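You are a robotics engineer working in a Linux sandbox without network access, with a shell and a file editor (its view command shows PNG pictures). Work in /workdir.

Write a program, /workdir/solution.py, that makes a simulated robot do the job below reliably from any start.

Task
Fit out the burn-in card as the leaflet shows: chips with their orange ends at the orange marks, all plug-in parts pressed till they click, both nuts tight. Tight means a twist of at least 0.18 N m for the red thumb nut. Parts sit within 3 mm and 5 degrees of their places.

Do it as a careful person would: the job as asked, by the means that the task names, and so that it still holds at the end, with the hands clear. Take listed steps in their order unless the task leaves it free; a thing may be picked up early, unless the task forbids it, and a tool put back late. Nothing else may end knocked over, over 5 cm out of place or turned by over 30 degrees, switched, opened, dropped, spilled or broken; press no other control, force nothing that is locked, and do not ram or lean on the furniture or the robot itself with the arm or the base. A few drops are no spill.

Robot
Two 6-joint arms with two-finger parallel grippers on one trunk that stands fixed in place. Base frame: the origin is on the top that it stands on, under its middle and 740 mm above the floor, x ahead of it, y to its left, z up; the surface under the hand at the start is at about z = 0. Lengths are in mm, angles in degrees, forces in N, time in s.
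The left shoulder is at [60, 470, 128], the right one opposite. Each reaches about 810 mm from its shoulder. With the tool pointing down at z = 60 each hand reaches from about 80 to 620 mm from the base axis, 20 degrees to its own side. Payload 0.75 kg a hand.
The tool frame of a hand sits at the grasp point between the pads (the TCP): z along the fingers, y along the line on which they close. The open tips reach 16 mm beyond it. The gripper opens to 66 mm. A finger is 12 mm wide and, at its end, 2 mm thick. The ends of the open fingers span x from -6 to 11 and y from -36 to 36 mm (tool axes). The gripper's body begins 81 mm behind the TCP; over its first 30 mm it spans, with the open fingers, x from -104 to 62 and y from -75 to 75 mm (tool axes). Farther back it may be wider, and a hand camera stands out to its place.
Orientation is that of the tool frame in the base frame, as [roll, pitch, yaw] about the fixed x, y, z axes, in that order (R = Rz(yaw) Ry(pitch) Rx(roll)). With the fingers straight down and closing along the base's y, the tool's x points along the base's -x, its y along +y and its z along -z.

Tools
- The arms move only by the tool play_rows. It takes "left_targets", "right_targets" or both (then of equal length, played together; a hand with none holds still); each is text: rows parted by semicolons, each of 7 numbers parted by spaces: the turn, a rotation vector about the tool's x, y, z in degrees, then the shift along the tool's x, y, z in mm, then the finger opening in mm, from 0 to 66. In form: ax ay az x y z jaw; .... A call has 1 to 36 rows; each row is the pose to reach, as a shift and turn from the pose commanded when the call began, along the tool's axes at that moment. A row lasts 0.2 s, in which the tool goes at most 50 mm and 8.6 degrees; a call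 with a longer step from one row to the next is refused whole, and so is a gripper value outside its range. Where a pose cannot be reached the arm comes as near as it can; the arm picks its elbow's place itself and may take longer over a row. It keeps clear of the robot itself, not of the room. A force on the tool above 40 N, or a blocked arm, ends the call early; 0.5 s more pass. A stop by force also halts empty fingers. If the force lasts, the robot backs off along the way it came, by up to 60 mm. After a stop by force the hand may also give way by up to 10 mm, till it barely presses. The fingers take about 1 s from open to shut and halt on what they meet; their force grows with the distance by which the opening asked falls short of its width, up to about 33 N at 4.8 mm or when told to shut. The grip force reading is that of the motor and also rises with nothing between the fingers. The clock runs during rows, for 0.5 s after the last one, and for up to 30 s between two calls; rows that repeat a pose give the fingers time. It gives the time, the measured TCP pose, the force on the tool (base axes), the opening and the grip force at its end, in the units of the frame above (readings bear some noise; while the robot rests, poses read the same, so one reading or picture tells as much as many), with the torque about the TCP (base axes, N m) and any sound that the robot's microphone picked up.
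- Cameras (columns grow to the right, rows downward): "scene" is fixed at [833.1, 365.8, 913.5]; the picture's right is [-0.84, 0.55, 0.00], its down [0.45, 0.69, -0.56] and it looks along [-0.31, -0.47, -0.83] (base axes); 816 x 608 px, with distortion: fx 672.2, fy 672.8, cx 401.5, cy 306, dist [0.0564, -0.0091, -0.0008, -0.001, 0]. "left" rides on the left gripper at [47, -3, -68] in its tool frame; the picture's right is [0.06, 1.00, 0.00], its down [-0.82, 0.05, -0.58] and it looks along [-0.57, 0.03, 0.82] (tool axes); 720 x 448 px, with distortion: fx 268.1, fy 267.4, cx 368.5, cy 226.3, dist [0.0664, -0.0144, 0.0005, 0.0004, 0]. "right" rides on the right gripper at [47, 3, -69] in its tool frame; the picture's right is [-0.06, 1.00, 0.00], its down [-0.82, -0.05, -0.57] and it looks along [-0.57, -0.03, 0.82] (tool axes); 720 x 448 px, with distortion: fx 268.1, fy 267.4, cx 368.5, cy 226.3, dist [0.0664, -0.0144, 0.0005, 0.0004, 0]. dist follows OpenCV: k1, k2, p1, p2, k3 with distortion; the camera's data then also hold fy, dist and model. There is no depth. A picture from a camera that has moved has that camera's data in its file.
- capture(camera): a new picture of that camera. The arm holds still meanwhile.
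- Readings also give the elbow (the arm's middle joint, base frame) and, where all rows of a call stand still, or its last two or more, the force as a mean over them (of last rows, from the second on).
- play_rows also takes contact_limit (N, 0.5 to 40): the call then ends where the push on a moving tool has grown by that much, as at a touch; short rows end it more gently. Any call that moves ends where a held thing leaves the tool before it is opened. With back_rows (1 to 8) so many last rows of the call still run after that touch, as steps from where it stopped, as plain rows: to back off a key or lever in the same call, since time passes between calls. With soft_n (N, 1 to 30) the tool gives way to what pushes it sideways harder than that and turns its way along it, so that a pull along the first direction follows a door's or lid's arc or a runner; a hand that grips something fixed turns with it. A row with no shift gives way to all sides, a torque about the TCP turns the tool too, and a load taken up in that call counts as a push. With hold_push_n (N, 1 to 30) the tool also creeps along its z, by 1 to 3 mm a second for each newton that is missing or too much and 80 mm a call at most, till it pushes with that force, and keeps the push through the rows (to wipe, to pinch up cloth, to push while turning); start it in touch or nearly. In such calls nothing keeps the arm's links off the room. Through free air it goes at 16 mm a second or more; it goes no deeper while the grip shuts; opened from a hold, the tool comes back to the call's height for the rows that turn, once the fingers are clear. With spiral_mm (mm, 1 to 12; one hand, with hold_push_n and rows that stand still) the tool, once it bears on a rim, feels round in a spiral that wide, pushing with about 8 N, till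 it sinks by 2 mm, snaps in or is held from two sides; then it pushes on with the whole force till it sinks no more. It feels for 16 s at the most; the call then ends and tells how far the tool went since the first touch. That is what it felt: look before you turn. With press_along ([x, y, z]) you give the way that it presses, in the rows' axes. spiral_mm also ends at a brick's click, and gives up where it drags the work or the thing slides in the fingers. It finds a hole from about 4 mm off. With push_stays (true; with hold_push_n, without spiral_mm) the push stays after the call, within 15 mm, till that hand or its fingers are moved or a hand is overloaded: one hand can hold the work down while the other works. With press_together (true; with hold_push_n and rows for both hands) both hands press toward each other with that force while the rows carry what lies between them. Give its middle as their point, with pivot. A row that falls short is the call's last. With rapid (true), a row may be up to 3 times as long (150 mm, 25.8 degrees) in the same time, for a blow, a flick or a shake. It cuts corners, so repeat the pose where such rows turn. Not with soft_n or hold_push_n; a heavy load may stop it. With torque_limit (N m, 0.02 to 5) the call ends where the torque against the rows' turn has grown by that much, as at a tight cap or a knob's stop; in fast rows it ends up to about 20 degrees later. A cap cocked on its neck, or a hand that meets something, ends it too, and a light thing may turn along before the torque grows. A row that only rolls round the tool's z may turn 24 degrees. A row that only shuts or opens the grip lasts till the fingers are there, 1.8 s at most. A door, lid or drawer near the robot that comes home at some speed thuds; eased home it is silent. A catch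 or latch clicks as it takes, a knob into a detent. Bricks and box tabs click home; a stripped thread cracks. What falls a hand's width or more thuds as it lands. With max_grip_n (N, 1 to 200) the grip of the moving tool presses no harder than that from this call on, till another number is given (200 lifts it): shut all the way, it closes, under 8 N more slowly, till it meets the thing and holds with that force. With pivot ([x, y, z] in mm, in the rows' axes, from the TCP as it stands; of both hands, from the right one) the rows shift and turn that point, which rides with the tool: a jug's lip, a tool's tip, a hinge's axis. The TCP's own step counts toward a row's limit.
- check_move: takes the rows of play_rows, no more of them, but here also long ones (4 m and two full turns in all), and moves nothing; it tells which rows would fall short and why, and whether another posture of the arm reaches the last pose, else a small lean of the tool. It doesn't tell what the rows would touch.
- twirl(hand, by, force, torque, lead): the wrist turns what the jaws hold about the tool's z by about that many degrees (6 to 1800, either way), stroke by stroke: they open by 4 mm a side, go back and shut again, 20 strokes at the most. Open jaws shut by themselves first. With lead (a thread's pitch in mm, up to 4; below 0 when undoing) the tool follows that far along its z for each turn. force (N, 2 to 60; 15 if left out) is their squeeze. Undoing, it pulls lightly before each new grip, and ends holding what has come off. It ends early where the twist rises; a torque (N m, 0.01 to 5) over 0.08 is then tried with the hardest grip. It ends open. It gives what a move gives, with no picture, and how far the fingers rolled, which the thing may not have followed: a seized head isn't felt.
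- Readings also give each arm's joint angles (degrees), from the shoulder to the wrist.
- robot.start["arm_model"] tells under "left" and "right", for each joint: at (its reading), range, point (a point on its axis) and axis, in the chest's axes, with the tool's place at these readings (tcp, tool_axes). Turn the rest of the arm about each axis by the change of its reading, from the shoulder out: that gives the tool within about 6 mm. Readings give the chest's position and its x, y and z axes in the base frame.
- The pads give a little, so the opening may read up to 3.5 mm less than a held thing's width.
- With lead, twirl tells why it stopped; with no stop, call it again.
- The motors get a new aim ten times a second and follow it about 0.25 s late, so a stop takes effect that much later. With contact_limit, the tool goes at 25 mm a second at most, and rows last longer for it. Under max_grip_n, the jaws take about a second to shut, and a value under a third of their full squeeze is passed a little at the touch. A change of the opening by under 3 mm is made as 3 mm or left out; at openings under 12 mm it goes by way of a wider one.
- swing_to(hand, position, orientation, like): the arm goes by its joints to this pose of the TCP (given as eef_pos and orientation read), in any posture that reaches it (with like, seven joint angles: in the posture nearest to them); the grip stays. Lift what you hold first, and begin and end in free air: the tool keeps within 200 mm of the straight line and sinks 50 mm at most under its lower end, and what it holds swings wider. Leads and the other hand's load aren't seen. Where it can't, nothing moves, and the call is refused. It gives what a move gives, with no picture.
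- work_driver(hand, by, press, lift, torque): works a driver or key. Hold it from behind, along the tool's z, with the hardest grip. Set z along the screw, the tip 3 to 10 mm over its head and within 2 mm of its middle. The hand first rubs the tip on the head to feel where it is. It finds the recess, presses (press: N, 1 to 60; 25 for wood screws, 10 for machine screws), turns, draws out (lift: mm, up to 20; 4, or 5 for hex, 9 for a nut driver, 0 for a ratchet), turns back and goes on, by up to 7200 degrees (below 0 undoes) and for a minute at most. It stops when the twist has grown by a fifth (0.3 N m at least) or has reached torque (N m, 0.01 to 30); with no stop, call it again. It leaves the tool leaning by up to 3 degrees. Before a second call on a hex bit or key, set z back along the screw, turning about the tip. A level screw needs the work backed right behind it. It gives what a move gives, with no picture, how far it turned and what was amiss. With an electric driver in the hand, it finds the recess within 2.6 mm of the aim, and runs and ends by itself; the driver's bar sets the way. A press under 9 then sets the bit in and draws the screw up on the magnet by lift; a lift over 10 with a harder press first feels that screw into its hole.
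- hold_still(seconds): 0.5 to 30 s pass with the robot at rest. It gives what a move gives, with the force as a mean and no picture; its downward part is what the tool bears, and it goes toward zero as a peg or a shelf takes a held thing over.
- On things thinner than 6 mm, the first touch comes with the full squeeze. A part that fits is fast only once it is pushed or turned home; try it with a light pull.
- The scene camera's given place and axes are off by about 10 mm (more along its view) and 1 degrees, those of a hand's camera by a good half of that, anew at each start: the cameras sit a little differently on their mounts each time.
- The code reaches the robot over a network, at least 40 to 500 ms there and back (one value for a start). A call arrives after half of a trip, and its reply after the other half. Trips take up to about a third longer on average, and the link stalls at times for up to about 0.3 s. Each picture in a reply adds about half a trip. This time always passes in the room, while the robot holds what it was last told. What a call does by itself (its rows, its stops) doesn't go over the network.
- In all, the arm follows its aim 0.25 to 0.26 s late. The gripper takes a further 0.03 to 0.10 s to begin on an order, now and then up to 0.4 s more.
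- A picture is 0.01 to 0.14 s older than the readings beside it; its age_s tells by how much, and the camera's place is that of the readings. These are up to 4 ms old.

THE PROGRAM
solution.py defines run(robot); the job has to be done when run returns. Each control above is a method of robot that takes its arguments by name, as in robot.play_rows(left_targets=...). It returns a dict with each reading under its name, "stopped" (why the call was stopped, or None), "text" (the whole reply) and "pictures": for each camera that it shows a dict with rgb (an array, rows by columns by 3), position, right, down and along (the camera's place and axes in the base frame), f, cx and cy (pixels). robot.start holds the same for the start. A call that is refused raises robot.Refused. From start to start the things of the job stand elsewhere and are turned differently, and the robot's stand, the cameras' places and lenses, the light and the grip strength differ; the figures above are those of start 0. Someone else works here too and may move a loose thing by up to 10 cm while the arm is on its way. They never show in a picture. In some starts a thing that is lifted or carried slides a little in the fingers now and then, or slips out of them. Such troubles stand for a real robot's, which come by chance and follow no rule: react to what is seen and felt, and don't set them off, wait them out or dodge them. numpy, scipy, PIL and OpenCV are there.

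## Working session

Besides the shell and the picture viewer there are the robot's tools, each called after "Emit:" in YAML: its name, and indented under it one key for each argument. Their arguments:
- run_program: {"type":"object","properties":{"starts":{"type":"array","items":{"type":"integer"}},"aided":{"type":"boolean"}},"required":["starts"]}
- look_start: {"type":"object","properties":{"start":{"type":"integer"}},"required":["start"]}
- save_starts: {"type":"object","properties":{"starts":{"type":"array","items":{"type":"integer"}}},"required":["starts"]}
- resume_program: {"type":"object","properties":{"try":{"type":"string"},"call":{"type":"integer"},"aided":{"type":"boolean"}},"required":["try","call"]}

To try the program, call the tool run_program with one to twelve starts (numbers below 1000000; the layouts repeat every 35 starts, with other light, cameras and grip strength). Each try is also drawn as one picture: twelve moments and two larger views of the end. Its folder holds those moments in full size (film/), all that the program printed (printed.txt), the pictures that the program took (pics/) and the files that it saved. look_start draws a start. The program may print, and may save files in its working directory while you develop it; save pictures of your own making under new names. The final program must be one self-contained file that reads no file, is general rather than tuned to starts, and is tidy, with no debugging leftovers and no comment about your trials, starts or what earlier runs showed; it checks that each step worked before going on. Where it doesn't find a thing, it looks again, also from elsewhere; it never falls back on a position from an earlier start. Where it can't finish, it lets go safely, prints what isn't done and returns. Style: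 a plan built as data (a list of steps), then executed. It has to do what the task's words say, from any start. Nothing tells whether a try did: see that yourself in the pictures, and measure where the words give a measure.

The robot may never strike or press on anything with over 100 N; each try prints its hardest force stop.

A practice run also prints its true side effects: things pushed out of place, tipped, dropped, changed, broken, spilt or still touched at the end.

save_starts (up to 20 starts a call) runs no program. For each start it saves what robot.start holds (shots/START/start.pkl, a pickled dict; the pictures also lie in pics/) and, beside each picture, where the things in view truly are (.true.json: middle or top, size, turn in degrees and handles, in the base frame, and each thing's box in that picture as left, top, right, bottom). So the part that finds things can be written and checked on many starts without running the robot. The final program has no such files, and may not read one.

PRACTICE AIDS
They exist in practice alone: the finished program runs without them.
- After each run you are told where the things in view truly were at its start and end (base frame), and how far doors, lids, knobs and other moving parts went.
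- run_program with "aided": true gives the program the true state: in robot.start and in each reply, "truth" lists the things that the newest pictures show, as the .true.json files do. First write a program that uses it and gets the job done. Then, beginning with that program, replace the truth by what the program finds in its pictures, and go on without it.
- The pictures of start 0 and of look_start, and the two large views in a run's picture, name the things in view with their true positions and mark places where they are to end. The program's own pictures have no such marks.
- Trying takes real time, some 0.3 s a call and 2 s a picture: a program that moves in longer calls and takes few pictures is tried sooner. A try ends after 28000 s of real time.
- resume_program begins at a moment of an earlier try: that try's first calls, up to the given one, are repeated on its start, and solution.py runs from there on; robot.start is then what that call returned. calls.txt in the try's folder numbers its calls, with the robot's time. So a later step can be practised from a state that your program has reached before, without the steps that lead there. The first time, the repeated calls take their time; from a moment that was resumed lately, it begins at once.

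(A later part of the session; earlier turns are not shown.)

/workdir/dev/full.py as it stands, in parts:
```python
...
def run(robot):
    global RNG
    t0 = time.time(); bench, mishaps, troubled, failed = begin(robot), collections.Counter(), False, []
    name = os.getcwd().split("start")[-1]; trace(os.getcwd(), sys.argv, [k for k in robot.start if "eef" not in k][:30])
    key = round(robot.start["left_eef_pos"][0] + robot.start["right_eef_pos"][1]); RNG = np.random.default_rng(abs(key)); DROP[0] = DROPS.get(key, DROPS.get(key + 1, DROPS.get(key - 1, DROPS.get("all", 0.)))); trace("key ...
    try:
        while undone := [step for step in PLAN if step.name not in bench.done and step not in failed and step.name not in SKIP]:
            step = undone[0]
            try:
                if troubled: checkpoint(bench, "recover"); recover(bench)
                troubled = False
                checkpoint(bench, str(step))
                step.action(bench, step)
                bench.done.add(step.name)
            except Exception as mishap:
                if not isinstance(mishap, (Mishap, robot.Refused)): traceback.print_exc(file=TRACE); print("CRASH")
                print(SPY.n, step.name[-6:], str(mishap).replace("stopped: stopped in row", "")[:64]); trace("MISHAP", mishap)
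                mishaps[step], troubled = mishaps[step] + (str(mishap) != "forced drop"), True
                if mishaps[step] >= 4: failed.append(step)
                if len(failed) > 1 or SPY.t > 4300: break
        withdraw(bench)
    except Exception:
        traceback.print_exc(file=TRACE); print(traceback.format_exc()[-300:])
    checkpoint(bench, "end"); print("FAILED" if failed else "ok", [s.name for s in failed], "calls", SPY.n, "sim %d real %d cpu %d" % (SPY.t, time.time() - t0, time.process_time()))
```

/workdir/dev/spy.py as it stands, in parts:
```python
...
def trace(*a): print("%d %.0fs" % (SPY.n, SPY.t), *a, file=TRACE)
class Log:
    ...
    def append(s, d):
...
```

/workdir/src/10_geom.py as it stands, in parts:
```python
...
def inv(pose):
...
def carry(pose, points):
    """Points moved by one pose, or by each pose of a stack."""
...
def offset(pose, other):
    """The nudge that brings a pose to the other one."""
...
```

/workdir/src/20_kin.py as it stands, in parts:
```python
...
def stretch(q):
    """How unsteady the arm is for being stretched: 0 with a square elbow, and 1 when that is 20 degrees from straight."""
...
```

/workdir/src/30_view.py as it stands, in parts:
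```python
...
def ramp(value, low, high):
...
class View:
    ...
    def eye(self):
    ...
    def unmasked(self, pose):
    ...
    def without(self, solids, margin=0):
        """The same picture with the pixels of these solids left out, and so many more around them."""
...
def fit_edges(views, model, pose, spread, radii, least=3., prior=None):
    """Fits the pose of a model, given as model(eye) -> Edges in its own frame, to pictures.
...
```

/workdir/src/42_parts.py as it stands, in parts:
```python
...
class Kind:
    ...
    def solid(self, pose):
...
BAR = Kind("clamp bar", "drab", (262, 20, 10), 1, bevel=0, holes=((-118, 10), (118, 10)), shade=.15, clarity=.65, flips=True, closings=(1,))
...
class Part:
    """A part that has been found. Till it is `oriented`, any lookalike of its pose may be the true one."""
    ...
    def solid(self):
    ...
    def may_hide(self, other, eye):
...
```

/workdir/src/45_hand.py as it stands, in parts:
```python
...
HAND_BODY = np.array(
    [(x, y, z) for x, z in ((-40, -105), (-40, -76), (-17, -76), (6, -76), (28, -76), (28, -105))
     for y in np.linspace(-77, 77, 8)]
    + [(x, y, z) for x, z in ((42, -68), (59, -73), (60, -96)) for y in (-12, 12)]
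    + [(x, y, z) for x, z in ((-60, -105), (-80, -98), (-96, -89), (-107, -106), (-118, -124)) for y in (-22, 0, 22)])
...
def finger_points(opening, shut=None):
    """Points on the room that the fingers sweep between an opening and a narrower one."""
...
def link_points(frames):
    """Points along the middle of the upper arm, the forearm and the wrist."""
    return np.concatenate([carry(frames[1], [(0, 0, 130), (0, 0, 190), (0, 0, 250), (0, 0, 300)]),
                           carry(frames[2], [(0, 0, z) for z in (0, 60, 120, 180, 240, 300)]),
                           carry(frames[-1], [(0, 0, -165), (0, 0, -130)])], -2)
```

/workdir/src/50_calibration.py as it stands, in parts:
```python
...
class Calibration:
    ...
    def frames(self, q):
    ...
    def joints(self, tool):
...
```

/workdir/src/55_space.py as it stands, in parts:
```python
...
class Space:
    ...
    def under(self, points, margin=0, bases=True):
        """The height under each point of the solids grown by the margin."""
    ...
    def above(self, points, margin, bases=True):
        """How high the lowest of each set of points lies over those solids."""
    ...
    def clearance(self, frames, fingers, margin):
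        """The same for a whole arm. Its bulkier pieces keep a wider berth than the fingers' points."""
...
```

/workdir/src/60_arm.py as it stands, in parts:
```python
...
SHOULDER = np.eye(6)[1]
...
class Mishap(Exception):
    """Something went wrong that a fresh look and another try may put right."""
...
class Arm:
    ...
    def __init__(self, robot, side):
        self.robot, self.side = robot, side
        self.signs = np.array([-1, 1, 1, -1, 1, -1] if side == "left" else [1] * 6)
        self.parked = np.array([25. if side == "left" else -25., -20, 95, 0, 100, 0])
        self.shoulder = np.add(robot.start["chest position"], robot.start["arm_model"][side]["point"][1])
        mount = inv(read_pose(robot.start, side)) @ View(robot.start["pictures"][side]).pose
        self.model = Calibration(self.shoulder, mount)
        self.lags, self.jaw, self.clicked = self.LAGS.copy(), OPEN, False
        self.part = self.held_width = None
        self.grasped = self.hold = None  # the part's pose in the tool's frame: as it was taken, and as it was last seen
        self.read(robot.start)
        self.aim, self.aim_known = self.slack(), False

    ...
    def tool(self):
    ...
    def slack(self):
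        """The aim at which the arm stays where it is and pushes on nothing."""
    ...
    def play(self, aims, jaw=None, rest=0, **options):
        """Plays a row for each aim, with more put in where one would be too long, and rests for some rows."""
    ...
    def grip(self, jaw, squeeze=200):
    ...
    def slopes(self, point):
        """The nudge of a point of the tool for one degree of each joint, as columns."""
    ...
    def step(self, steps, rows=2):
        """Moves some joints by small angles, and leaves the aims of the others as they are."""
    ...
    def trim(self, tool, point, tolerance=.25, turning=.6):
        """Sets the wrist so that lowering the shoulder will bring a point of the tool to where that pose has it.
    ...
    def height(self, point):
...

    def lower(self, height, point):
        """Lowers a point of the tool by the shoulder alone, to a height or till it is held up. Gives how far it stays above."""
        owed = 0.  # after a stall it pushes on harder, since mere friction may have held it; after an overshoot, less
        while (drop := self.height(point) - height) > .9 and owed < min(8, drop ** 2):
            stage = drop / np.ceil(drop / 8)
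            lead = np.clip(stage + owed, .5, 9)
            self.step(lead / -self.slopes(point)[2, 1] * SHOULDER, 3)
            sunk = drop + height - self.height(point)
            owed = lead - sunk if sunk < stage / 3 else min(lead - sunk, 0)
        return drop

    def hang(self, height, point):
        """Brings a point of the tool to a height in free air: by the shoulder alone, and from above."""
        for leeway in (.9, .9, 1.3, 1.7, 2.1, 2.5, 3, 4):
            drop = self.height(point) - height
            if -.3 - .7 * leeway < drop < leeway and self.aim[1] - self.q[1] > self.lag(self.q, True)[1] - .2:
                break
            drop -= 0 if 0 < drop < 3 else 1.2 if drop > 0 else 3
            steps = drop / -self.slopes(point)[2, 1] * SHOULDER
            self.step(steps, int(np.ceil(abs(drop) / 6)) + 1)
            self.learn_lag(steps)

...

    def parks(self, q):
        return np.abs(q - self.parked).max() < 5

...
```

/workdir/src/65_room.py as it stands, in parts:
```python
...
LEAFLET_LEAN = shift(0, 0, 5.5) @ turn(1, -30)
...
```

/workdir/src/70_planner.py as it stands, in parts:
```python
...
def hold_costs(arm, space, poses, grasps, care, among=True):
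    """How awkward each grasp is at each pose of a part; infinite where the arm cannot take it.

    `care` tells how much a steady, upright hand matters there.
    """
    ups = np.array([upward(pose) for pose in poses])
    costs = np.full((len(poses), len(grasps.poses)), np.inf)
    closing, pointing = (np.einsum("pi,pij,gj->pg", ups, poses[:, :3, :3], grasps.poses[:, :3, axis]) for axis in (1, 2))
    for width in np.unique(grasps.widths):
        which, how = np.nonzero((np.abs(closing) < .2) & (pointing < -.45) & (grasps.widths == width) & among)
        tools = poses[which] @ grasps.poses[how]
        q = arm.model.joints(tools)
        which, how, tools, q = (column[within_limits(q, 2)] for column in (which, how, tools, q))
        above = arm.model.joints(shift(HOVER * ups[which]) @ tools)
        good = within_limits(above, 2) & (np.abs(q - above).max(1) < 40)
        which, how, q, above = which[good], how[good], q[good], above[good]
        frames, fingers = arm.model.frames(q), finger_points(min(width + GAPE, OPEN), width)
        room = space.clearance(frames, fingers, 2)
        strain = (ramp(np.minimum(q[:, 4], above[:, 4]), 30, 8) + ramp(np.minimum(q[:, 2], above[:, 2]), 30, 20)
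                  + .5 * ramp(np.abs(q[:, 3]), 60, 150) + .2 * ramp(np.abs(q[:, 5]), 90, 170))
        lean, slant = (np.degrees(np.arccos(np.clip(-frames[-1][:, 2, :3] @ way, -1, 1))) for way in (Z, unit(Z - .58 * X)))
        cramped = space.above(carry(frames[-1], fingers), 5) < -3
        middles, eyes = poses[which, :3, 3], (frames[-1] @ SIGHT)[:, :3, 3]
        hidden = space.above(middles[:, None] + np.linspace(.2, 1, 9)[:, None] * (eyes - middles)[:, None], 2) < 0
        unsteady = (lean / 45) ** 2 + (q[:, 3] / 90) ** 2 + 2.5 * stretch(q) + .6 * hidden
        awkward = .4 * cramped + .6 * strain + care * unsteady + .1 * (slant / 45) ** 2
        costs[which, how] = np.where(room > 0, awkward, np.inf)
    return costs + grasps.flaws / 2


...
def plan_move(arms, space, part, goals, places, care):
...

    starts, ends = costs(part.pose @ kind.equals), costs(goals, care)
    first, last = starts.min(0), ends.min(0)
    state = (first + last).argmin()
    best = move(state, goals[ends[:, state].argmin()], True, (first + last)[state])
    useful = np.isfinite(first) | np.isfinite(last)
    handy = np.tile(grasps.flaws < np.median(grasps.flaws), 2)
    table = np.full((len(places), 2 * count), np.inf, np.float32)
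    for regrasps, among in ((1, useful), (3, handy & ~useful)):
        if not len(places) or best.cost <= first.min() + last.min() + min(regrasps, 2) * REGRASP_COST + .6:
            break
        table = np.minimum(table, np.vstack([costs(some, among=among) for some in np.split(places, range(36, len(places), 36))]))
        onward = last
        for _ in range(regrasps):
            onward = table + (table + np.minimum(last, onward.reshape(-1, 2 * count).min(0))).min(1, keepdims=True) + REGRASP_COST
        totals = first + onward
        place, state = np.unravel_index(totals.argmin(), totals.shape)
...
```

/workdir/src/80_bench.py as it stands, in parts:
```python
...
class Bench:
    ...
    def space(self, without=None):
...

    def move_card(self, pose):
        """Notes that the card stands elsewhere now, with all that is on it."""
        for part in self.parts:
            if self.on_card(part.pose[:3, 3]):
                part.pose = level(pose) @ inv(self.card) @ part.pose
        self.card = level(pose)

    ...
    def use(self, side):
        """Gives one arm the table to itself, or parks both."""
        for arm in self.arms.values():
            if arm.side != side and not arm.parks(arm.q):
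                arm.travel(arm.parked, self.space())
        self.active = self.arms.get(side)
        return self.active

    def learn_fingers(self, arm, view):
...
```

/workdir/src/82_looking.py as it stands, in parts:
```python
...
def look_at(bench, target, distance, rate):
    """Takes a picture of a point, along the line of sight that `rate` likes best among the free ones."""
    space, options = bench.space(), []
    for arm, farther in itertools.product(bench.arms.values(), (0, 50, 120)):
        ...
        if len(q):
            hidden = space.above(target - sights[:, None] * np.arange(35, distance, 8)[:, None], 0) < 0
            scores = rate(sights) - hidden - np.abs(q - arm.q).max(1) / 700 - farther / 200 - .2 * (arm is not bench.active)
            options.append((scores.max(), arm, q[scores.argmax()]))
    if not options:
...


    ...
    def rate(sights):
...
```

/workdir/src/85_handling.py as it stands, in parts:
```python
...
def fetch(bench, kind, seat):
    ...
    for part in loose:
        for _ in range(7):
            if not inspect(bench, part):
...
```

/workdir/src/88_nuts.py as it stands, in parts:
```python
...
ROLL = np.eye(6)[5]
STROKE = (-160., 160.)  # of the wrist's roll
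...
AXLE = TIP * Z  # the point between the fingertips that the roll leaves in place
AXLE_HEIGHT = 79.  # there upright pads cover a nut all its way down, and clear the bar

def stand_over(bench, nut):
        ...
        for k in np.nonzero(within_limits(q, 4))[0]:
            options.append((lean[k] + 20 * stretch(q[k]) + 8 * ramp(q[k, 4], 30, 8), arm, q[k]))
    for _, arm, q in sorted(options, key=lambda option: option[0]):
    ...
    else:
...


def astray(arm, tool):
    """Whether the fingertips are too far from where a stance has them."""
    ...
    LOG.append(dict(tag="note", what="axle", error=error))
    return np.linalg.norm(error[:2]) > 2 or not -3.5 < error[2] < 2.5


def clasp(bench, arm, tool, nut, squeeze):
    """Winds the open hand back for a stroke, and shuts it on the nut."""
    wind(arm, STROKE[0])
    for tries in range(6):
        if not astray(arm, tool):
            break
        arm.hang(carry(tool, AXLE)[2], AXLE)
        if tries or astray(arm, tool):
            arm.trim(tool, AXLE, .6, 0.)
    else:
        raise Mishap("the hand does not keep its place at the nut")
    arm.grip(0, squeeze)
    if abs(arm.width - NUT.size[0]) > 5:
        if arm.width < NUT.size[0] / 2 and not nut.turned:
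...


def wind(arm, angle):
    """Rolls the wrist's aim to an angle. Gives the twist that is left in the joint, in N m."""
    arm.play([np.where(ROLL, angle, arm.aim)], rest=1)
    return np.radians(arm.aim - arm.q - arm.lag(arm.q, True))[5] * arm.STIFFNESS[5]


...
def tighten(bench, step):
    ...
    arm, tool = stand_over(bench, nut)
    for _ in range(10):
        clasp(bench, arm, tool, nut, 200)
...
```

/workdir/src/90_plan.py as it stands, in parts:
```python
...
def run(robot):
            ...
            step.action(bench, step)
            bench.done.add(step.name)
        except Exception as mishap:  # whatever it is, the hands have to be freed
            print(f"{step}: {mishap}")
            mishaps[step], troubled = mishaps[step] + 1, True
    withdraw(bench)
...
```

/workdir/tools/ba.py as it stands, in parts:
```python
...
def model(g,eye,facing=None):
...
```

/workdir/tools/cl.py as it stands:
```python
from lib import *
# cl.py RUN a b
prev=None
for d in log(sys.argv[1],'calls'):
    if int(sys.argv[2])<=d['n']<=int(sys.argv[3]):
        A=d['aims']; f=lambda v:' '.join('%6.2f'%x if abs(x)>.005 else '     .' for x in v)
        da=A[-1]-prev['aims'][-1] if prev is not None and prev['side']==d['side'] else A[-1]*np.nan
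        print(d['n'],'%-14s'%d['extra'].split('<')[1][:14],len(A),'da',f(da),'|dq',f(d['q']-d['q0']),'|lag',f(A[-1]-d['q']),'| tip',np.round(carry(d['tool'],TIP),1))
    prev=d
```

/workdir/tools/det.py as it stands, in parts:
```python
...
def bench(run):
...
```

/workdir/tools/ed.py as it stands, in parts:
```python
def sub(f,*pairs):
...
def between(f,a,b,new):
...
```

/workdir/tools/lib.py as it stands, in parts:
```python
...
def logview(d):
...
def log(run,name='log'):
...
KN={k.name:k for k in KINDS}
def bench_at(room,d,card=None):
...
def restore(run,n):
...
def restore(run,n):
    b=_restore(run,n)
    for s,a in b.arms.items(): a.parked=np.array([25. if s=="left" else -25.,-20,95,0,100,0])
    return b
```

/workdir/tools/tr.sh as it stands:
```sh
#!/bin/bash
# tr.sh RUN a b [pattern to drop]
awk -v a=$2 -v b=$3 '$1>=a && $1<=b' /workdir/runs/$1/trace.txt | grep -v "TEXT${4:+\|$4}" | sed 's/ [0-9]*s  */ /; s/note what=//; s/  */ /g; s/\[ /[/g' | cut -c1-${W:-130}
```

```bash
cd /workdir/tools; grep leant ../runs/024_start8/trace.txt ../runs/025_start57/trace.txt ../runs/013_start6/trace.txt | cut -c1-150; cat > lean.py <<'E'
from lib import *
import re
R=[]
for run in sorted(glob.glob('/workdir/runs/02[245]*')):
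    run=os.path.basename(run); ns={int(l.split()[0]) for l in open(f'/workdir/runs/{run}/trace.txt') if 'leant' in l}
    b=restore(run,10**6); sheet=b.leaflet@LEAFLET_LEAN
    for d in log(run,'calls'):
        if d['n']<70: continue
        F=b.arms[d['side']].model.frames(d['q']); 
        best=None
        for name,fr,pts in (('up',F[1],[(0,0,z) for z in range(100,301,10)]),('el',F[2],[(0,0,z) for z in range(0,301,10)])):
            P=carry(inv(sheet),carry(fr,pts)); near=P.clip((0,-210,0),(0,210,298)); D=np.linalg.norm(P-near,axis=1); k=D.argmin()
            if best is None or D[k]<best[0]: best=(D[k],name,pts[k][2],near[k],carry(inv(fr)@sheet,near[k]))
        if best[0]<60 or d['n'] in ns: R.append((*best,run,d['n'],d['side'],d['n'] in ns))
seen=set()
for r in sorted(R,key=lambda r:r[0]):
    key=(r[5],r[6]//25,r[8])
    if key not in seen and (len(seen)<22 or r[8]): seen.add(key); print('%.1f'%r[0],*r[1:])
E
python3 lean.py
```

```text
../runs/024_start8/trace.txt:1867 2882s TEXT play_rows ['the left wrist leant on something, up to 6 N']
../runs/025_start57/trace.txt:1505 2466s TEXT play_rows ['the right upper arm leant on something, up to 4 N']
../runs/025_start57/trace.txt:1509 2472s TEXT play_rows ['the right upper arm leant on something, up to 7 N']
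../runs/025_start57/trace.txt:1510 2473s TEXT play_rows ['the right upper arm leant on something, up to 7 N']
../runs/013_start6/trace.txt:1091 1817s TEXT play_rows ['the right upper arm leant on something, up to 5 N']
../runs/013_start6/trace.txt:1093 1820s TEXT play_rows ['the right upper arm leant on something, up to 8 N']
../runs/013_start6/trace.txt:1094 1823s TEXT play_rows ['the right upper arm leant on something, up to 9 N']
40.6 up 180 [   0. -210.  298.] [ 31.36  25.7  179.06] 022_start9 860 right False
41.0 up 180 [   0. -210.  298.] [ 32.29  25.24 178.96] 022_start9 745 right False
41.7 up 180 [   0. -210.  298.] [ 33.15  25.3  178.79] 022_start9 672 right False
41.9 up 180 [   0. -210.  298.] [ 33.2   25.49 178.75] 022_start9 780 right False
42.1 up 210 [   0. -210.  298.] [ 20.69  36.34 214.52] 025_start24 1769 right False
43.4 up 180 [   0. -210.  298.] [ 37.24  22.18 178.4 ] 022_start9 246 right False
43.9 up 210 [   0. -210.  298.] [ 40.16  17.35 214.14] 025_start24 1288 right False
44.1 up 180 [   0. -210.  298.] [ 36.02  25.38 178.22] 022_start9 774 right False
44.2 up 200 [   0. -210.  298.] [ 33.25  28.74 204.37] 025_start26 804 right False
44.2 up 230 [   0. -210.  298.] [ 42.69  11.07 227.5 ] 024_start14 625 right False
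44.3 up 210 [   0. -210.  298.] [ 43.06  -9.41 214.07] 025_start24 1745 right False
44.3 up 230 [   0. -210.  298.] [ 42.37  12.73 227.47] 024_start14 429 right False
44.4 up 200 [   0. -210.  298.] [ 33.63  28.68 204.32] 025_start26 780 right False
44.5 up 210 [   0. -210.  298.] [ 39.55  20.35 211.64] 024_start13 914 right False
44.8 el 0 [   0. -210.  298.] [ 32.09  23.66 -20.5 ] 025_start27 754 right False
44.9 up 210 [   0.   -210.    278.72] [ 16.84  41.6  209.17] 025_start48 1796 right False
45.2 el 0 [   0. -210.  298.] [ 33.61  26.18 -15.22] 025_start27 747 right False
45.3 up 210 [   0. -210.  298.] [ 42.04  16.42 213.85] 025_start24 191 right False
45.3 up 200 [   0. -210.  298.] [ 35.04  28.44 204.11] 025_start26 851 right False
45.3 up 180 [   0. -210.  298.] [ 37.18  25.84 177.92] 022_start9 849 right False
45.4 up 200 [   0. -210.  298.] [ 35.12  28.44 204.1 ] 025_start26 847 right False
45.5 up 220 [   0. -210.  298.] [ 43.33  12.95 215.29] 025_start48 1299 right False
46.6 up 230 [   0. -210.  298.] [ 25.92  38.68 231.38] 025_start57 1510 right True
48.4 el 0 [   0. -210.  298.] [ 18.76  34.88 -27.77] 025_start27 771 right True
60.8 el 300 [  0.   210.   152.32] [ 36.09 -47.74 310.84] 024_start8 1867 left True
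```

```bash
cd /workdir/tools; cat ed.py; W=150 ./tr.sh 025_start48 1478 1486; W=150 ./tr.sh 025_start57 1846 1858;  W=150 ./tr.sh 025_start49 1384 1400; W=150 ./tr.sh 025_start29 335 346
```

```text
def sub(f,*pairs):
    p='/workdir/src/'+f if '/' not in f else '/workdir/'+f; s=open(p).read()
    for a,b in pairs:
        assert a in s,(f,a); s=s.replace(a,b)
    open(p,'w').write(s)
def between(f,a,b,new):
    p='/workdir/src/'+f if '/' not in f else '/workdir/'+f; s=open(p).read(); i=s.index(a); j=len(s) if b is None else s.index(b,i+1)
    open(p,'w').write(s[:i]+new+s[j:])
1484 hold [-0.2 0. -1.2 0.1 -2.3 0. ] [-0.2 0. -1.1 0.1 -2.5 -0. ] [(26, 28), (26, 28)]
1484 card [0. 0.5 -0.2 0.2 -0.6 -0.1] 46 53
1484 MISHAP the relay has slid too far in the fingers
1484 == recover
1847 pick error=[-0.2 0.2 -0.4 -0.2 -0.1 -0.6] depth=15.3
1851 hold [-1.5 0.1 2.7 0. 0. -0. ] [-1.5 0.1 3. 0. 0.3 -0. ] [(17, 18), (17, 18)]
1851 card [0.4 -1.1 -0.4 0.1 -0.5 0. ] 63 89
1856 hold [-1. 0.3 1.7 0.1 0. -0. ] [-1.9 0.1 3.5 -0. 9.5 0. ] [(12, 18), (18, 18)]
1856 card [0.5 -1.5 -0.4 -0.1 -0.5 0.1] 45 71
1856 MISHAP the shorting plug has slid too far in the fingers
1856 == recover
1386 refit shorti n1 m0.83 tilt0 [363.6 -0.9 6.6] moved 0
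1386 move shorting plug [363.6 -0.9 6.3] z [0.5 0.9 -0. ] right w26 [0. 3. 0.] 0>0 c3.8 [415. -340. 14.3]
1389 MISHAP the shorting plug is not where it was
1389 == recover
1390 == shorting plug at J1
1394 refit shorti n2 m0.00 tilt0 [363.9 -0.4 6.4] moved 1
1394 MISHAP the shorting plug is not where it was
1394 == recover
335 refit chip n3 m0.59 tilt0 [328.8 -553.2 13. ] moved 1
335 label kind=chip sharpness=[1. 0.9 0.9 1. ] contrast=[10. 0. 0. 0.]
335 move chip [328.8 -553.1 12.8] z [-0. 1. -0.] right w34 [0. 3. 0.] 45>45 c3.0 [330. -553. 6.3]
344 STOP play_rows stopped in row 4 (right hand): the force on the tool passed its limit at 40 N (the readings are from after the stop); the commanded
344 MISHAP the right arm was stopped: stopped in row 4 (right hand): the force on the tool passed its limit at 40 N (the readings are from after the s
344 == recover
345 == chip at U3
```

```bash
cd /workdir/tools; cat slidchk.py; W=150 ./tr.sh 025_start48 1455 1478 | grep move;  W=150 ./tr.sh 025_start57 1820 1847 | grep move; python3 cl.py 025_start29 339 344 | cut -c1-220
```

```text
from lib import *
for run in sys.argv[1:]:
    A=log(run); V={d['n']:d for d in A if d.get('tag')=='view'}; out=[]
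    S=list(records(f'/workdir/runs/{run}/states.pkl'))
    for d in A:
        if d.get('tag')=='move' and d['move']: mv=d['move']
        if d.get('tag')!='hold' or V[d['n']]['who']!='line_up': continue
        b=restore(run,d['n']); b.parts=[Part(KN[n],p.copy(),False,s) for n,p,s in V[d['n']]['parts']]; a=b.arms[mv[0]]
        q=a.model.joints(mv[3]@inv(d['hold']))
        c=b.space().clearance(a.model.frames(q),finger_points(mv[2]-1),0) if np.isfinite(q).all() else -99
        out.append((round(float(c),1),d['kind'][:4],d['n']))
    print(run,sorted(out)[:5])
1458 refit relay n1 m0.63 tilt1 [442.8 302.1 18.2] moved 1
1458 move relay [442.8 302.1 18.8] z [0.9 0.5 0. ] left w30 [0. -3. -3.] 60>30 c2.8 final
1834 refit shorti n2 m0.84 tilt0 [531.8 362.3 21.2] moved 0
1834 move shorting plug [531.8 362.3 21. ] z [0. 0. 1.] left w24 [0. 3. 0.] 30>30 c2.2 final
339 step           3 da      .   1.94      .      .      .      . |dq   0.09   1.87   0.20  -0.39  -0.15   0.37 |lag   0.20   0.08  -0.01  -0.07  -0.01   0.09 | tip [ 342.3 -549.3   32.6]
340 step           2 da      .   0.34      .      .      .      . |dq  -0.06   0.06   0.15  -0.16  -0.12  -0.23 |lag   0.25   0.36  -0.16   0.09   0.10   0.33 | tip [ 341.8 -549.8   32. ]
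341 step           2 da      .      .      .   1.72   2.10  -2.73 |dq   0.10   0.40  -0.05   1.57   1.83  -2.34 |lag   0.15  -0.04  -0.11   0.25   0.37  -0.06 | tip [ 333.5 -551.4   31.9]
342 step           3 da      .   1.54      .      .      .      . |dq   0.45   1.08  -0.10  -0.21   0.75  -0.56 |lag  -0.30   0.41  -0.01   0.45  -0.38   0.50 | tip [ 331.9 -551.7   30.1]
343 step           3 da      .   1.95      .      .      .      . |dq   0.31   0.76  -0.16  -0.44   0.46  -0.95 |lag  -0.61   1.61   0.14   0.90  -0.84   1.44 | tip [ 332.3 -552.1   29.5]
344 step           3 da      .   1.13      .      .      .      . |dq   0.43   0.85  -0.39  -0.08   0.93  -0.39 |lag  -1.04   1.89   0.53   0.98  -1.78   1.84 | tip [ 332.3 -552.1   29.5]
```

```bash
cd /workdir/tools; python3 - <<'E'
from lib import *
for run,n in (('025_start48',1484),('025_start57',1856)):
    A=log(run); V={d['n']:d for d in A if d.get('tag')=='view'}
    mv=[d['move'] for d in A if d.get('tag')=='move' and d['n']<n][-1]; h=[d for d in A if d.get('tag')=='hold' and d['n']==n][0]
    b=restore(run,n-1); b.parts=[Part(KN[n_],p.copy(),False,s) for n_,p,s in V[n]['parts']]; a=b.arms[mv[0]]; sp=b.space()
    for name,hold in (('plan',inv(mv[1])),('was',h['was']),('hold',h['hold']),('slid',h['slid'])):
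        q=a.model.joints(mv[3]@inv(hold)); F=a.model.frames(q); fp=finger_points(mv[2]-1)
        P=carry(F[-1],fp); j=(P[:,2]-sp.under(P,0)).argmin(); B=carry(F[-1],HAND_BODY); k=(B[:,2]-sp.under(B,5)).argmin()
        print(name,np.round(q),'%.1f %.1f %.1f'%(sp.above(P,0),sp.above(B,5),sp.above(link_points(F),42,False)),fp[j],carry(inv(b.card),P[j]),HAND_BODY[k],carry(inv(b.card),B[k]))
E
python3 hv3.py 025_start57:1851 025_start57:1856 025_start48:1484; python3 vw.py 025_start29 335,337 2; cp ../view/a.png ../view/b.png; python3 hv3.py 025_start57:1851 025_start57:1856 025_start48:1484; W=150 ./tr.sh 025_start29 270 346 | grep -v "hold\|refit"
```

```text
plan [-51.  54.  43.  26.  65. 124.] 4.3 4.1 51.2 [-1.5 16.8 16.5] [56.76 77.2  36.55] [-80. -22. -98.] [-68.48 116.    96.46]
was [-51.  53.  44.  26.  64. 123.] 4.9 3.6 51.1 [-1.5 16.8 16.5] [55.95 77.2  37.06] [-80. -22. -98.] [-69.76 116.    95.96]
hold [-52.  52.  47.  29.  61. 121.] 3.6 -2.8 45.2 [ -1.5 -16.8  16.5] [ 56.95 110.8   35.83] [-80. -22. -98.] [-71.01 116.23  89.64]
slid [-52.  52.  47.  29.  61. 121.] 3.7 -3.0 45.0 [ -1.5 -16.8  16.5] [ 56.96 110.82  35.91] [-80. -22. -98.] [-71.16 116.27  89.35]
plan [ -42.   56.   38.  -26.   65. -127.] 3.4 44.1 62.4 [-1.5 13.8 16.5] [50.2  35.24 35.55] [-17. -11. -76.] [ 75.    94.92 107.91]
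was [ -42.   56.   38.  -26.   65. -127.] 2.7 43.5 61.8 [-1.5 13.8 16.5] [50.2  34.85 34.85] [-17. -11. -76.] [ 75.    94.41 107.31]
hold [ -42.   56.   37.  -26.   66. -127.] 4.6 45.5 63.8 [ -1.5 -13.8  16.5] [78.09 34.87 36.81] [-17. -11. -76.] [ 75.43  94.39 109.3 ]
slid [-45.  nan  nan  nan  nan  nan] nan nan nan [-1.5 13.8 16.5] [nan nan nan] [ -40.  -77. -105.] [nan nan nan]
272 STOP play_rows stopped in row 15 (right hand): the held thing left the tool; the commanded pose is now the measured one
272 MISHAP the right arm was stopped: stopped in row 15 (right hand): the held thing left the tool; the commanded pose is now the measured one
272 == recover
287 found kind=chip at=[479.6 -178.4 35.4] score=59.6 kept=True
287 == chip at U3
293 label kind=chip sharpness=[-0. 1.3 2. -0. ] contrast=[0. 0. 0. 10.]
293 move chip [480.7 -178.6 35.4] z [-0.5 -0. -0.8] right w34 [0. -3. 2.] 13>45 c4.7 [330. -553. 12.8]
316 pick error=[-0.2 0.7 0.6 0.5 -0.6 -0.7] depth=16.6
326 down error=[-0.7 1. -0.7 1.9 0.5 -0.4] left=-0.2
335 label kind=chip sharpness=[1. 0.9 0.9 1. ] contrast=[10. 0. 0. 0.]
335 move chip [328.8 -553.1 12.8] z [-0. 1. -0.] right w34 [0. 3. 0.] 45>45 c3.0 [330. -553. 6.3]
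344 STOP play_rows stopped in row 4 (right hand): the force on the tool passed its limit at 40 N (the readings are from after the stop); the commanded
344 MISHAP the right arm was stopped: stopped in row 4 (right hand): the force on the tool passed its limit at 40 N (the readings are from after the s
344 == recover
345 == chip at U3/workdir/src/55_space.py:29: RuntimeWarning: invalid value encountered in cast
  cells = (points[..., :2] + (.5 - self.ORIGIN)).astype(np.int32)
```

View /workdir/view/a.png

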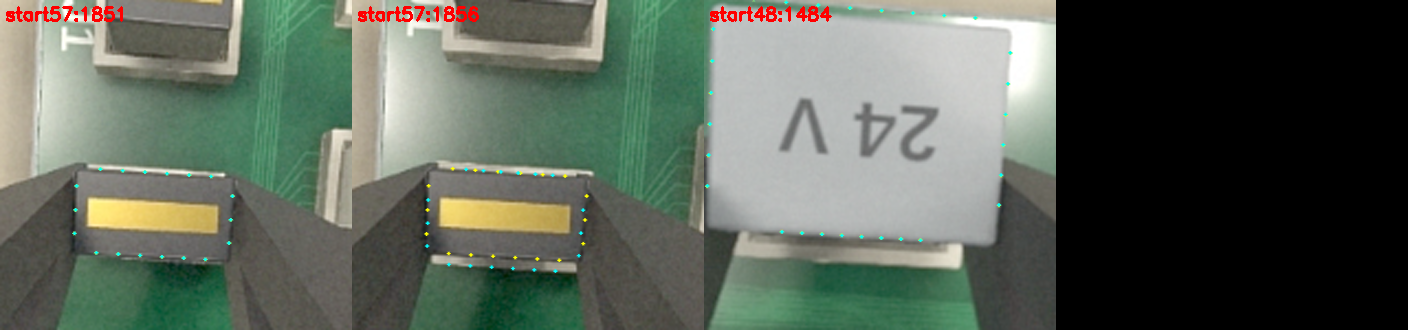

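View /workdir/view/b.png

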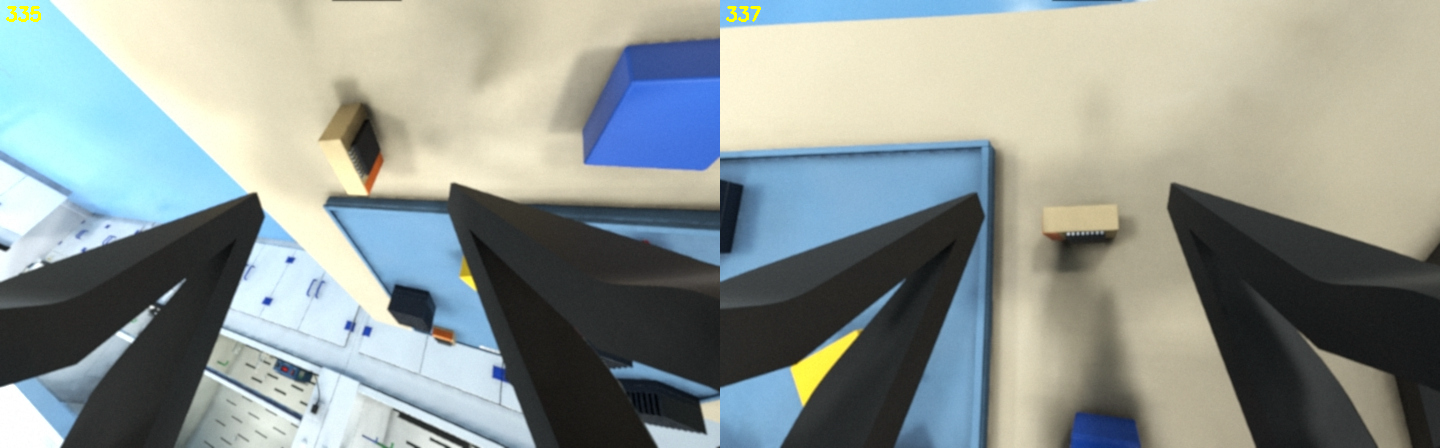

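```bash
cd /workdir/tools; cp -r ../src ../src_bak025; python3 - <<'E'
from ed import *
sub('80_bench.py',('''        self.active = self.arms.get(side)
        return self.active
''','''        if side and self.arms[side] is not self.active:
            self.arms[side].aim_known = False  # a stop of either arm resets the aims of both
        self.active = self.arms.get(side)
        return self.active
'''))
between('60_arm.py','    def lower(self','    def hang(self','''    def lower(self, height, point):
        """Lowers a point of the tool by the shoulder alone, to a height or till it is held up. Gives how far it stays above."""
        most = min(8, -.85 * self.slopes(point)[2, 1])  # close to its base, the arm is far stiffer
        owed = 0.  # after a stall it pushes on harder, since mere friction may have held it; after an overshoot, less
        while (drop := self.height(point) - height) > .9 and owed < min(most, drop ** 2):
            stage = drop / np.ceil(drop / most)
            lead = np.clip(stage + owed, .5, most + 1)
            self.step(lead / -self.slopes(point)[2, 1] * SHOULDER, 3)
            sunk = drop + height - self.height(point)
            owed = lead - sunk if sunk < stage / 3 else min(lead - sunk, 0)
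        return drop

''')
sub('60_arm.py',('''        self.part = self.held_width = None
''','''        self.part = self.held_width = None
        self.shunned = []  # postures in which the step at hand has gone wrong
'''),('''    def parks(self, q):''','''    def aversion(self, q):
        """What it costs to take postures like those that have failed."""
        return sum(1.2 * ramp(np.abs(q - failed).max(-1), 35, 15) for failed in self.shunned)

    def parks(self, q):'''))
sub('70_planner.py',('awkward = .4 * cramped + .6 * strain + care * unsteady + .1 * (slant / 45) ** 2',
 'awkward = .4 * cramped + .6 * strain + care * unsteady + .1 * (slant / 45) ** 2 + arm.aversion(q)'),
 ('''                  + .5 * ramp(np.abs(q[:, 3]), 60, 150) + .2 * ramp(np.abs(q[:, 5]), 90, 170))
''','''                  + .5 * ramp(np.abs(q[:, 3]), 60, 150) + .2 * ramp(np.abs(q[:, 5]), 90, 170) + 2 * ramp(tucked, 115, 100))
'''),
 ('''        room = space.clearance(frames, fingers, 2)
''','''        room = space.clearance(frames, fingers, 2)
        tucked = np.linalg.norm((carry(frames[-1], HAND_BODY) - frames[0][:, None, :3, 3])[..., :2], axis=-1).min(1)
'''),('(3, handy & ~useful)','(6, handy & ~useful)'))
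sub('82_looking.py',('scores = rate(sights) - hidden -','scores = rate(sights) - hidden - arm.aversion(q) -'))
sub('85_handling.py',('for _ in range(7):','for _ in range(10):'))
sub('45_hand.py',('''    """Points along the middle of the upper arm, the forearm and the wrist."""
    return np.concatenate([carry(frames[1], [(0, 0, 130), (0, 0, 190), (0, 0, 250), (0, 0, 300)]),
                           carry(frames[2], [(0, 0, z) for z in (0, 60, 120, 180, 240, 300)]),
''','''    """Points along the middle of the upper arm, the forearm and the wrist, and on both sides where the joints bulge."""
    return np.concatenate([carry(frames[1], [(0, 0, z) for z in (130, 170, 210, 250, 300)] + [(20, y, 240) for y in (-10, 10)]),
                           carry(frames[2], [(0, 0, z) for z in (60, 120, 180, 240)] + [(0, y, -10) for y in (-12, 12)]),
                           carry(frames[3], [(0, y, 100) for y in (-16, 16)]),
'''))
sub('88_nuts.py',('options.append((lean[k] + 20 * stretch(q[k]) + 8 * ramp(q[k, 4], 30, 8), arm, q[k]))',
 'options.append((lean[k] + 20 * stretch(q[k]) + 8 * ramp(q[k, 4], 30, 8) + 4 * arm.aversion(q[k] + STROKE[0] * ROLL), arm, q[k]))'),
 ('not -3.5 < error[2] < 2.5','not -2.5 < error[2] < 2.5'),('AXLE_HEIGHT = 79.','AXLE_HEIGHT = 80.'),
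 ('''def clasp(bench, arm, tool, nut, squeeze):
    """Winds the open hand back for a stroke, and shuts it on the nut."""
    wind(arm, STROKE[0])
    for tries in range(6):
        if not astray(arm, tool):
            break
        arm.hang(carry(tool, AXLE)[2], AXLE)
        if tries or astray(arm, tool):
            arm.trim(tool, AXLE, .6, 0.)
    else:
        raise Mishap("the hand does not keep its place at the nut")
    arm.grip(0, squeeze)
''','''def keep_place(arm, tool):
    for tries in range(6):
        if not astray(arm, tool):
            return
        arm.hang(carry(tool, AXLE)[2], AXLE)
        if tries or astray(arm, tool):
            arm.trim(tool, AXLE, .6, 0.)
    raise Mishap("the hand does not keep its place at the nut")


def clasp(bench, arm, tool, nut, squeeze):
    """Winds the open hand back for a stroke, and shuts it on the nut."""
    keep_place(arm, tool)
    wind(arm, STROKE[0])
    keep_place(arm, tool)
    arm.grip(0, squeeze)
'''),
 ('''    """Rolls the wrist's aim to an angle. Gives the twist that is left in the joint, in N m."""
    arm.play([np.where(ROLL, angle, arm.aim)], rest=1)
''','''    """Rolls the wrist's aim to an angle, the other joints slack lest they sag. Gives the twist that is left, in N m."""
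    arm.play([np.where(ROLL, roll, arm.slack()) for roll in (arm.aim, angle)], rest=1)
'''))
sub('90_plan.py',('''            bench.done.add(step.name)
        except Exception as mishap:  # whatever it is, the hands have to be freed
            print(f"{step}: {mishap}")
''','''            bench.note_done(step.name)
        except Exception as mishap:  # whatever it is, the hands have to be freed
            print(f"{step}: {mishap}")
            bench.note_mishap()
'''))
sub('80_bench.py',('''    def move_card(self, pose):''','''    def note_done(self, name):
        self.done.add(name)
        for arm in self.arms.values():
            arm.shunned = []

    def note_mishap(self):
        if self.active:
            self.active.shunned.append(self.active.q)

    def move_card(self, pose):'''))
sub('dev/full.py',('bench.done.add(step.name)','bench.note_done(step.name)'),('trace("MISHAP", mishap)','trace("MISHAP", mishap); bench.note_mishap()'))
E
sed -i 's/a.parked=np.array/a.shunned=[]; a.parked=np.array/' lib.py; cat reslide.py plan2.py
```

```text
from lib import *
# re-run sight_hold offline on logged holds that were (or would be) accepted as slides
for run in sys.argv[1:]:
    A=log(run); V={d['n']:d for d in A if d.get('tag')=='view'}; room=[d for d in A if d.get('tag')=='room'][0]
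    for d in A:
        if d.get('tag')!='hold' or d['n'] not in V: continue
        (h,hs),(s,ss)=d['hits']; old=s>1.2*h+3 and s/max(ss,1)>.45
        if d["kind"]=="clamp bar" or not (old or s>h+2): continue
        class Ar: pass
        a=Ar(); a.part=Part(KN[d['kind']],None); a.tool=d['tool']; a.hold=a.grasped=d['was']; a.width=a.held_width=20
        del LOG[:]; sight_hold(bench_at(room,V[d['n']]),a,logview(V[d['n']])); e=LOG[-1]; new=a.grasped is not d['was']
        if old or new: print(run[4:],d['n'],d['kind'][:6],V[d['n']]['who'][:7],int(old),int(new),offset(d['was'],e['slid'])[[0,2,4]].round(0),str(d['hits']+e['hits']).replace(', ','/').replace(')/(',' '))
from lib import *
# final-grasp choices for every seat at each card position, with the calibration of a logged run
src=open('/workdir/dev/spy.py').read(); exec(src[src.index('def restore'):src.index('STATES =')])
seen=set()
for run in sys.argv[1:]:
    s=[s for n,s in records(f'/workdir/runs/{run}/states.pkl') if n=='chip at U1'][0]; b=restore(s,None); b.parts=[]
    key=tuple((b.card[:2,3]/25).round())
    if key in seen: continue
    seen.add(key); out=[]
    for st in PLAN:
        if st.kind is None: continue
        G=Grasps.of(st.kind); goals=b.card@st.seat@st.kind.equals; best=None
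        for a in b.arms.values():
            C=hold_costs(a,b.space(),goals,G,1.); i,j=np.unravel_index(C.argmin(),C.shape); T=goals[i]@G.poses[j]
            if best is None or C[i,j]<best[0]: best=(C[i,j],a.side[0],np.degrees(np.arccos(np.clip(-T[2,2],-1,1))),a.model.joints(T)[2])
        out.append('%s:%s%d/%d/%.1f'%(st.name[-2:],best[1],round(best[2]),best[3],best[0])); b.parts.append(Part(st.kind,goals[0],True,st.name))
    print(run,b.card[:2,3].round(),' '.join(out))
```

```bash
cd /workdir/tools; python3 - <<'E'
from ed import *
between('88_nuts.py','def keep_place','    arm.grip(0, squeeze)','''def clasp(bench, arm, tool, nut, squeeze):
    """Winds the open hand back for a stroke, clear of the bar, and shuts it on the nut."""
    height = carry(tool, AXLE)[2]
    if arm.height(AXLE) < height - 3:
        arm.hang(height, AXLE)
    wind(arm, STROKE[0])
    for tries in range(6):
        if not astray(arm, tool):
            break
        arm.hang(height, AXLE)
        if tries or astray(arm, tool):
            arm.trim(tool, AXLE, .6, 0.)
    else:
        raise Mishap("the hand does not keep its place at the nut")
''')
sub('88_nuts.py',('not -2.5 < error[2] < 2.5','not -3 < error[2] < 2'))
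E
cat > narrow.py <<'E'
from lib import *
# accepted slides in logged runs, with the narrow fit from the hold before
for run in sorted(glob.glob('/workdir/runs/02[245]*')):
    run=os.path.basename(run); A=log(run); V={d['n']:d for d in A if d.get('tag')=='view'}; room=[d for d in A if d.get('tag')=='room'][0]; last=None; k=0
    for d in A:
        if d.get('tag')=='move': last=None; k=0
        if d.get('tag')!='hold' or d['n'] not in V: continue
        (h,hs),(s,ss)=d['hits']; acc=s>1.15*h+3 and s/max(ss,1)>max(h/max(hs,1)+.15,.45); kind=KN[d['kind']]; tool=d['tool']; k+=1
        if acc and kind is not BAR:
            b=bench_at(room,V[d['n']]); v=logview(V[d['n']]); part=Part(kind,tool@d['was']); v=v.unmasked(v.pose).without([o.solid() for o in b.parts if o.may_hide(part,v.eye)],4)
            axes=np.kron(np.eye(2),tool[:3,:3]); out=[]
            for radii in ((1.5,1.5),(2,1.5)):
                f=fit_edges([v],kind.edges,tool@(d['was'] if last is None else last),axes@np.diag([.5,.3,.5,.3,.5,.3])**2@axes.T,radii,least=4.); out.append((f.hits,f.seen))
            print(run[1:3]+run[9:],d['n'],d['kind'][:6],k,offset(d['was'],d['slid'])[[0,2,4]].round(0),d['hits'],out)
        last=d['slid'] if acc else d['hold']
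E
python3 narrow.py
```

```text
220 272 heat s 2 [-2.  7.  2.] [(36, 58), (46, 58)] [(26, 42), (25, 42)]
220 1253 white  3 [-0.  0. -1.] [(31, 45), (41, 45)] [(40, 44), (40, 44)]
220 1385 fuse h 3 [ 0. -1. -2.] [(26, 38), (35, 38)] [(37, 38), (37, 38)]
2211 113 chip 3 [ 0.  0. -2.] [(51, 71), (63, 71)] [(66, 71), (67, 71)]
222 2385 fuse h 1 [ 1.  3. -2.] [(13, 38), (34, 38)] [(13, 38), (13, 38)]
228 175 chip 3 [-0.  0. -4.] [(51, 71), (66, 71)] [(62, 68), (62, 68)]
228 421 heat s 2 [ 0. -1.  1.] [(39, 58), (49, 58)] [(37, 46), (37, 46)]
228 432 heat s 3 [ 0. -1.  1.] [(42, 58), (53, 58)] [(42, 46), (42, 46)]
2413 1322 yellow 3 [-0. -0. -1.] [(33, 45), (45, 45)] [(45, 45), (45, 45)]
2413 1954 shorti 2 [-1.  0.  8.] [(13, 26), (20, 26)] [(17, 20), (17, 20)]
2415 390 heat s 1 [ 0.  4. -3.] [(29, 61), (43, 44)] [(11, 60), (21, 62)]
2415 1209 fuse h 1 [ 4. 11. 25.] [(9, 25), (15, 18)] [(10, 26), (10, 26)]
2416 1620 fuse h 1 [ 1.  1. -5.] [(20, 38), (28, 38)] [(19, 38), (19, 38)]
2416 1708 fuse h 1 [ 1.  2. -1.] [(16, 38), (38, 38)] [(16, 38), (16, 38)]
2416 2009 shorti 3 [-8. -9. -4.] [(10, 26), (20, 26)] [(7, 14), (7, 14)]
2416 2046 shorti 6 [8. 9. 8.] [(9, 26), (23, 26)] [(9, 26), (9, 26)]
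2416 2108 shorti 4 [4. 5. 7.] [(16, 26), (22, 26)] [(12, 20), (12, 20)]
2416 2122 shorti 5 [2. 3. 3.] [(14, 26), (22, 26)] [(20, 26), (20, 26)]
2416 2174 shorti 4 [ 1.  3. 12.] [(14, 32), (20, 26)] [(14, 22), (14, 22)]
2418 255 chip 16 [ 0.  0. -2.] [(54, 71), (67, 71)] [(59, 71), (59, 71)]
2418 1259 thumb  7 [-1. -0. -6.] [(24, 50), (33, 50)] [(23, 50), (23, 50)]
242 1010 white  2 [ 4.  1. 23.] [(14, 28), (24, 28)] [(17, 35), (18, 34)]
242 1618 shorti 3 [2. 1. 4.] [(13, 26), (23, 26)] [(13, 26), (13, 26)]
2422 161 chip 1 [ 1. -1. 13.] [(24, 56), (42, 69)] [(17, 63), (16, 63)]
2422 1084 thumb  1 [-1.  6.  9.] [(17, 44), (34, 48)] [(7, 44), (6, 44)]
246 1086 yellow 8 [ 1. -1. 12.] [(16, 24), (23, 24)] [(17, 24), (17, 24)]
246 1266 yellow 1 [ 0.  3. -2.] [(31, 45), (42, 45)] [(19, 45), (19, 45)]
246 1711 relay 1 [ 0.  0. -4.] [(25, 35), (34, 37)] [(24, 34), (24, 34)]
246 1795 shorti 2 [ 1.  2. -1.] [(23, 35), (32, 35)] [(32, 35), (32, 35)]
2523 1316 blue l 1 [4. 1. 1.] [(16, 28), (26, 35)] [(18, 33), (18, 33)]
2523 2062 shorti 1 [-3.  3. -9.] [(11, 18), (18, 18)] [(15, 18), (15, 18)]
2524 1345 fuse h 1 [ 0.  1. 19.] [(18, 26), (24, 26)] [(19, 26), (19, 26)]
2524 1465 fuse h 3 [ 0. -0.  3.] [(16, 35), (24, 35)] [(22, 35), (25, 35)]
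2525 1626 shorti 1 [-3.  5. -1.] [(12, 18), (17, 18)] [(14, 18), (14, 18)]
2525 1647 shorti 3 [ 0. -1. -0.] [(11, 18), (16, 18)] [(16, 18), (16, 18)]
2526 1103 white  3 [-0.  1. -1.] [(32, 45), (40, 42)] [(40, 42), (40, 42)]
2527 1218 blue l 1 [ 1. -0. -1.] [(23, 35), (31, 35)] [(19, 28), (18, 28)]
2529 374 chip 1 [ 4.  1. 13.] [(14, 32), (21, 24)] [(8, 28), (8, 28)]
2529 452 chip 3 [-1.  5. -6.] [(43, 71), (53, 68)] [(47, 71), (46, 71)]
2529 611 heat s 1 [-1.  0.  2.] [(38, 65), (47, 62)] [(35, 65), (34, 65)]
2548 1088 red lo 3 [-0. -1. -5.] [(15, 24), (24, 24)] [(18, 24), (18, 24)]
2551 377 heat s 2 [ 1.  3. -2.] [(45, 68), (56, 68)] [(56, 68), (55, 68)]
2551 1239 blue l 1 [ 1.  3. -2.] [(17, 35), (31, 35)] [(15, 35), (15, 35)]
2551 1320 fuse h 1 [ 1. -1. -1.] [(14, 26), (22, 26)] [(22, 26), (22, 26)]
2551 1417 fuse h 1 [ 1.  2. -1.] [(25, 38), (35, 38)] [(22, 38), (21, 38)]
2551 1542 shorti 1 [ 1.  4. -1.] [(12, 39), (30, 39)] [(9, 39), (9, 39)]
2557 1856 shorti 2 [-2.  4. 10.] [(12, 18), (18, 18)] [(14, 18), (14, 18)]
```

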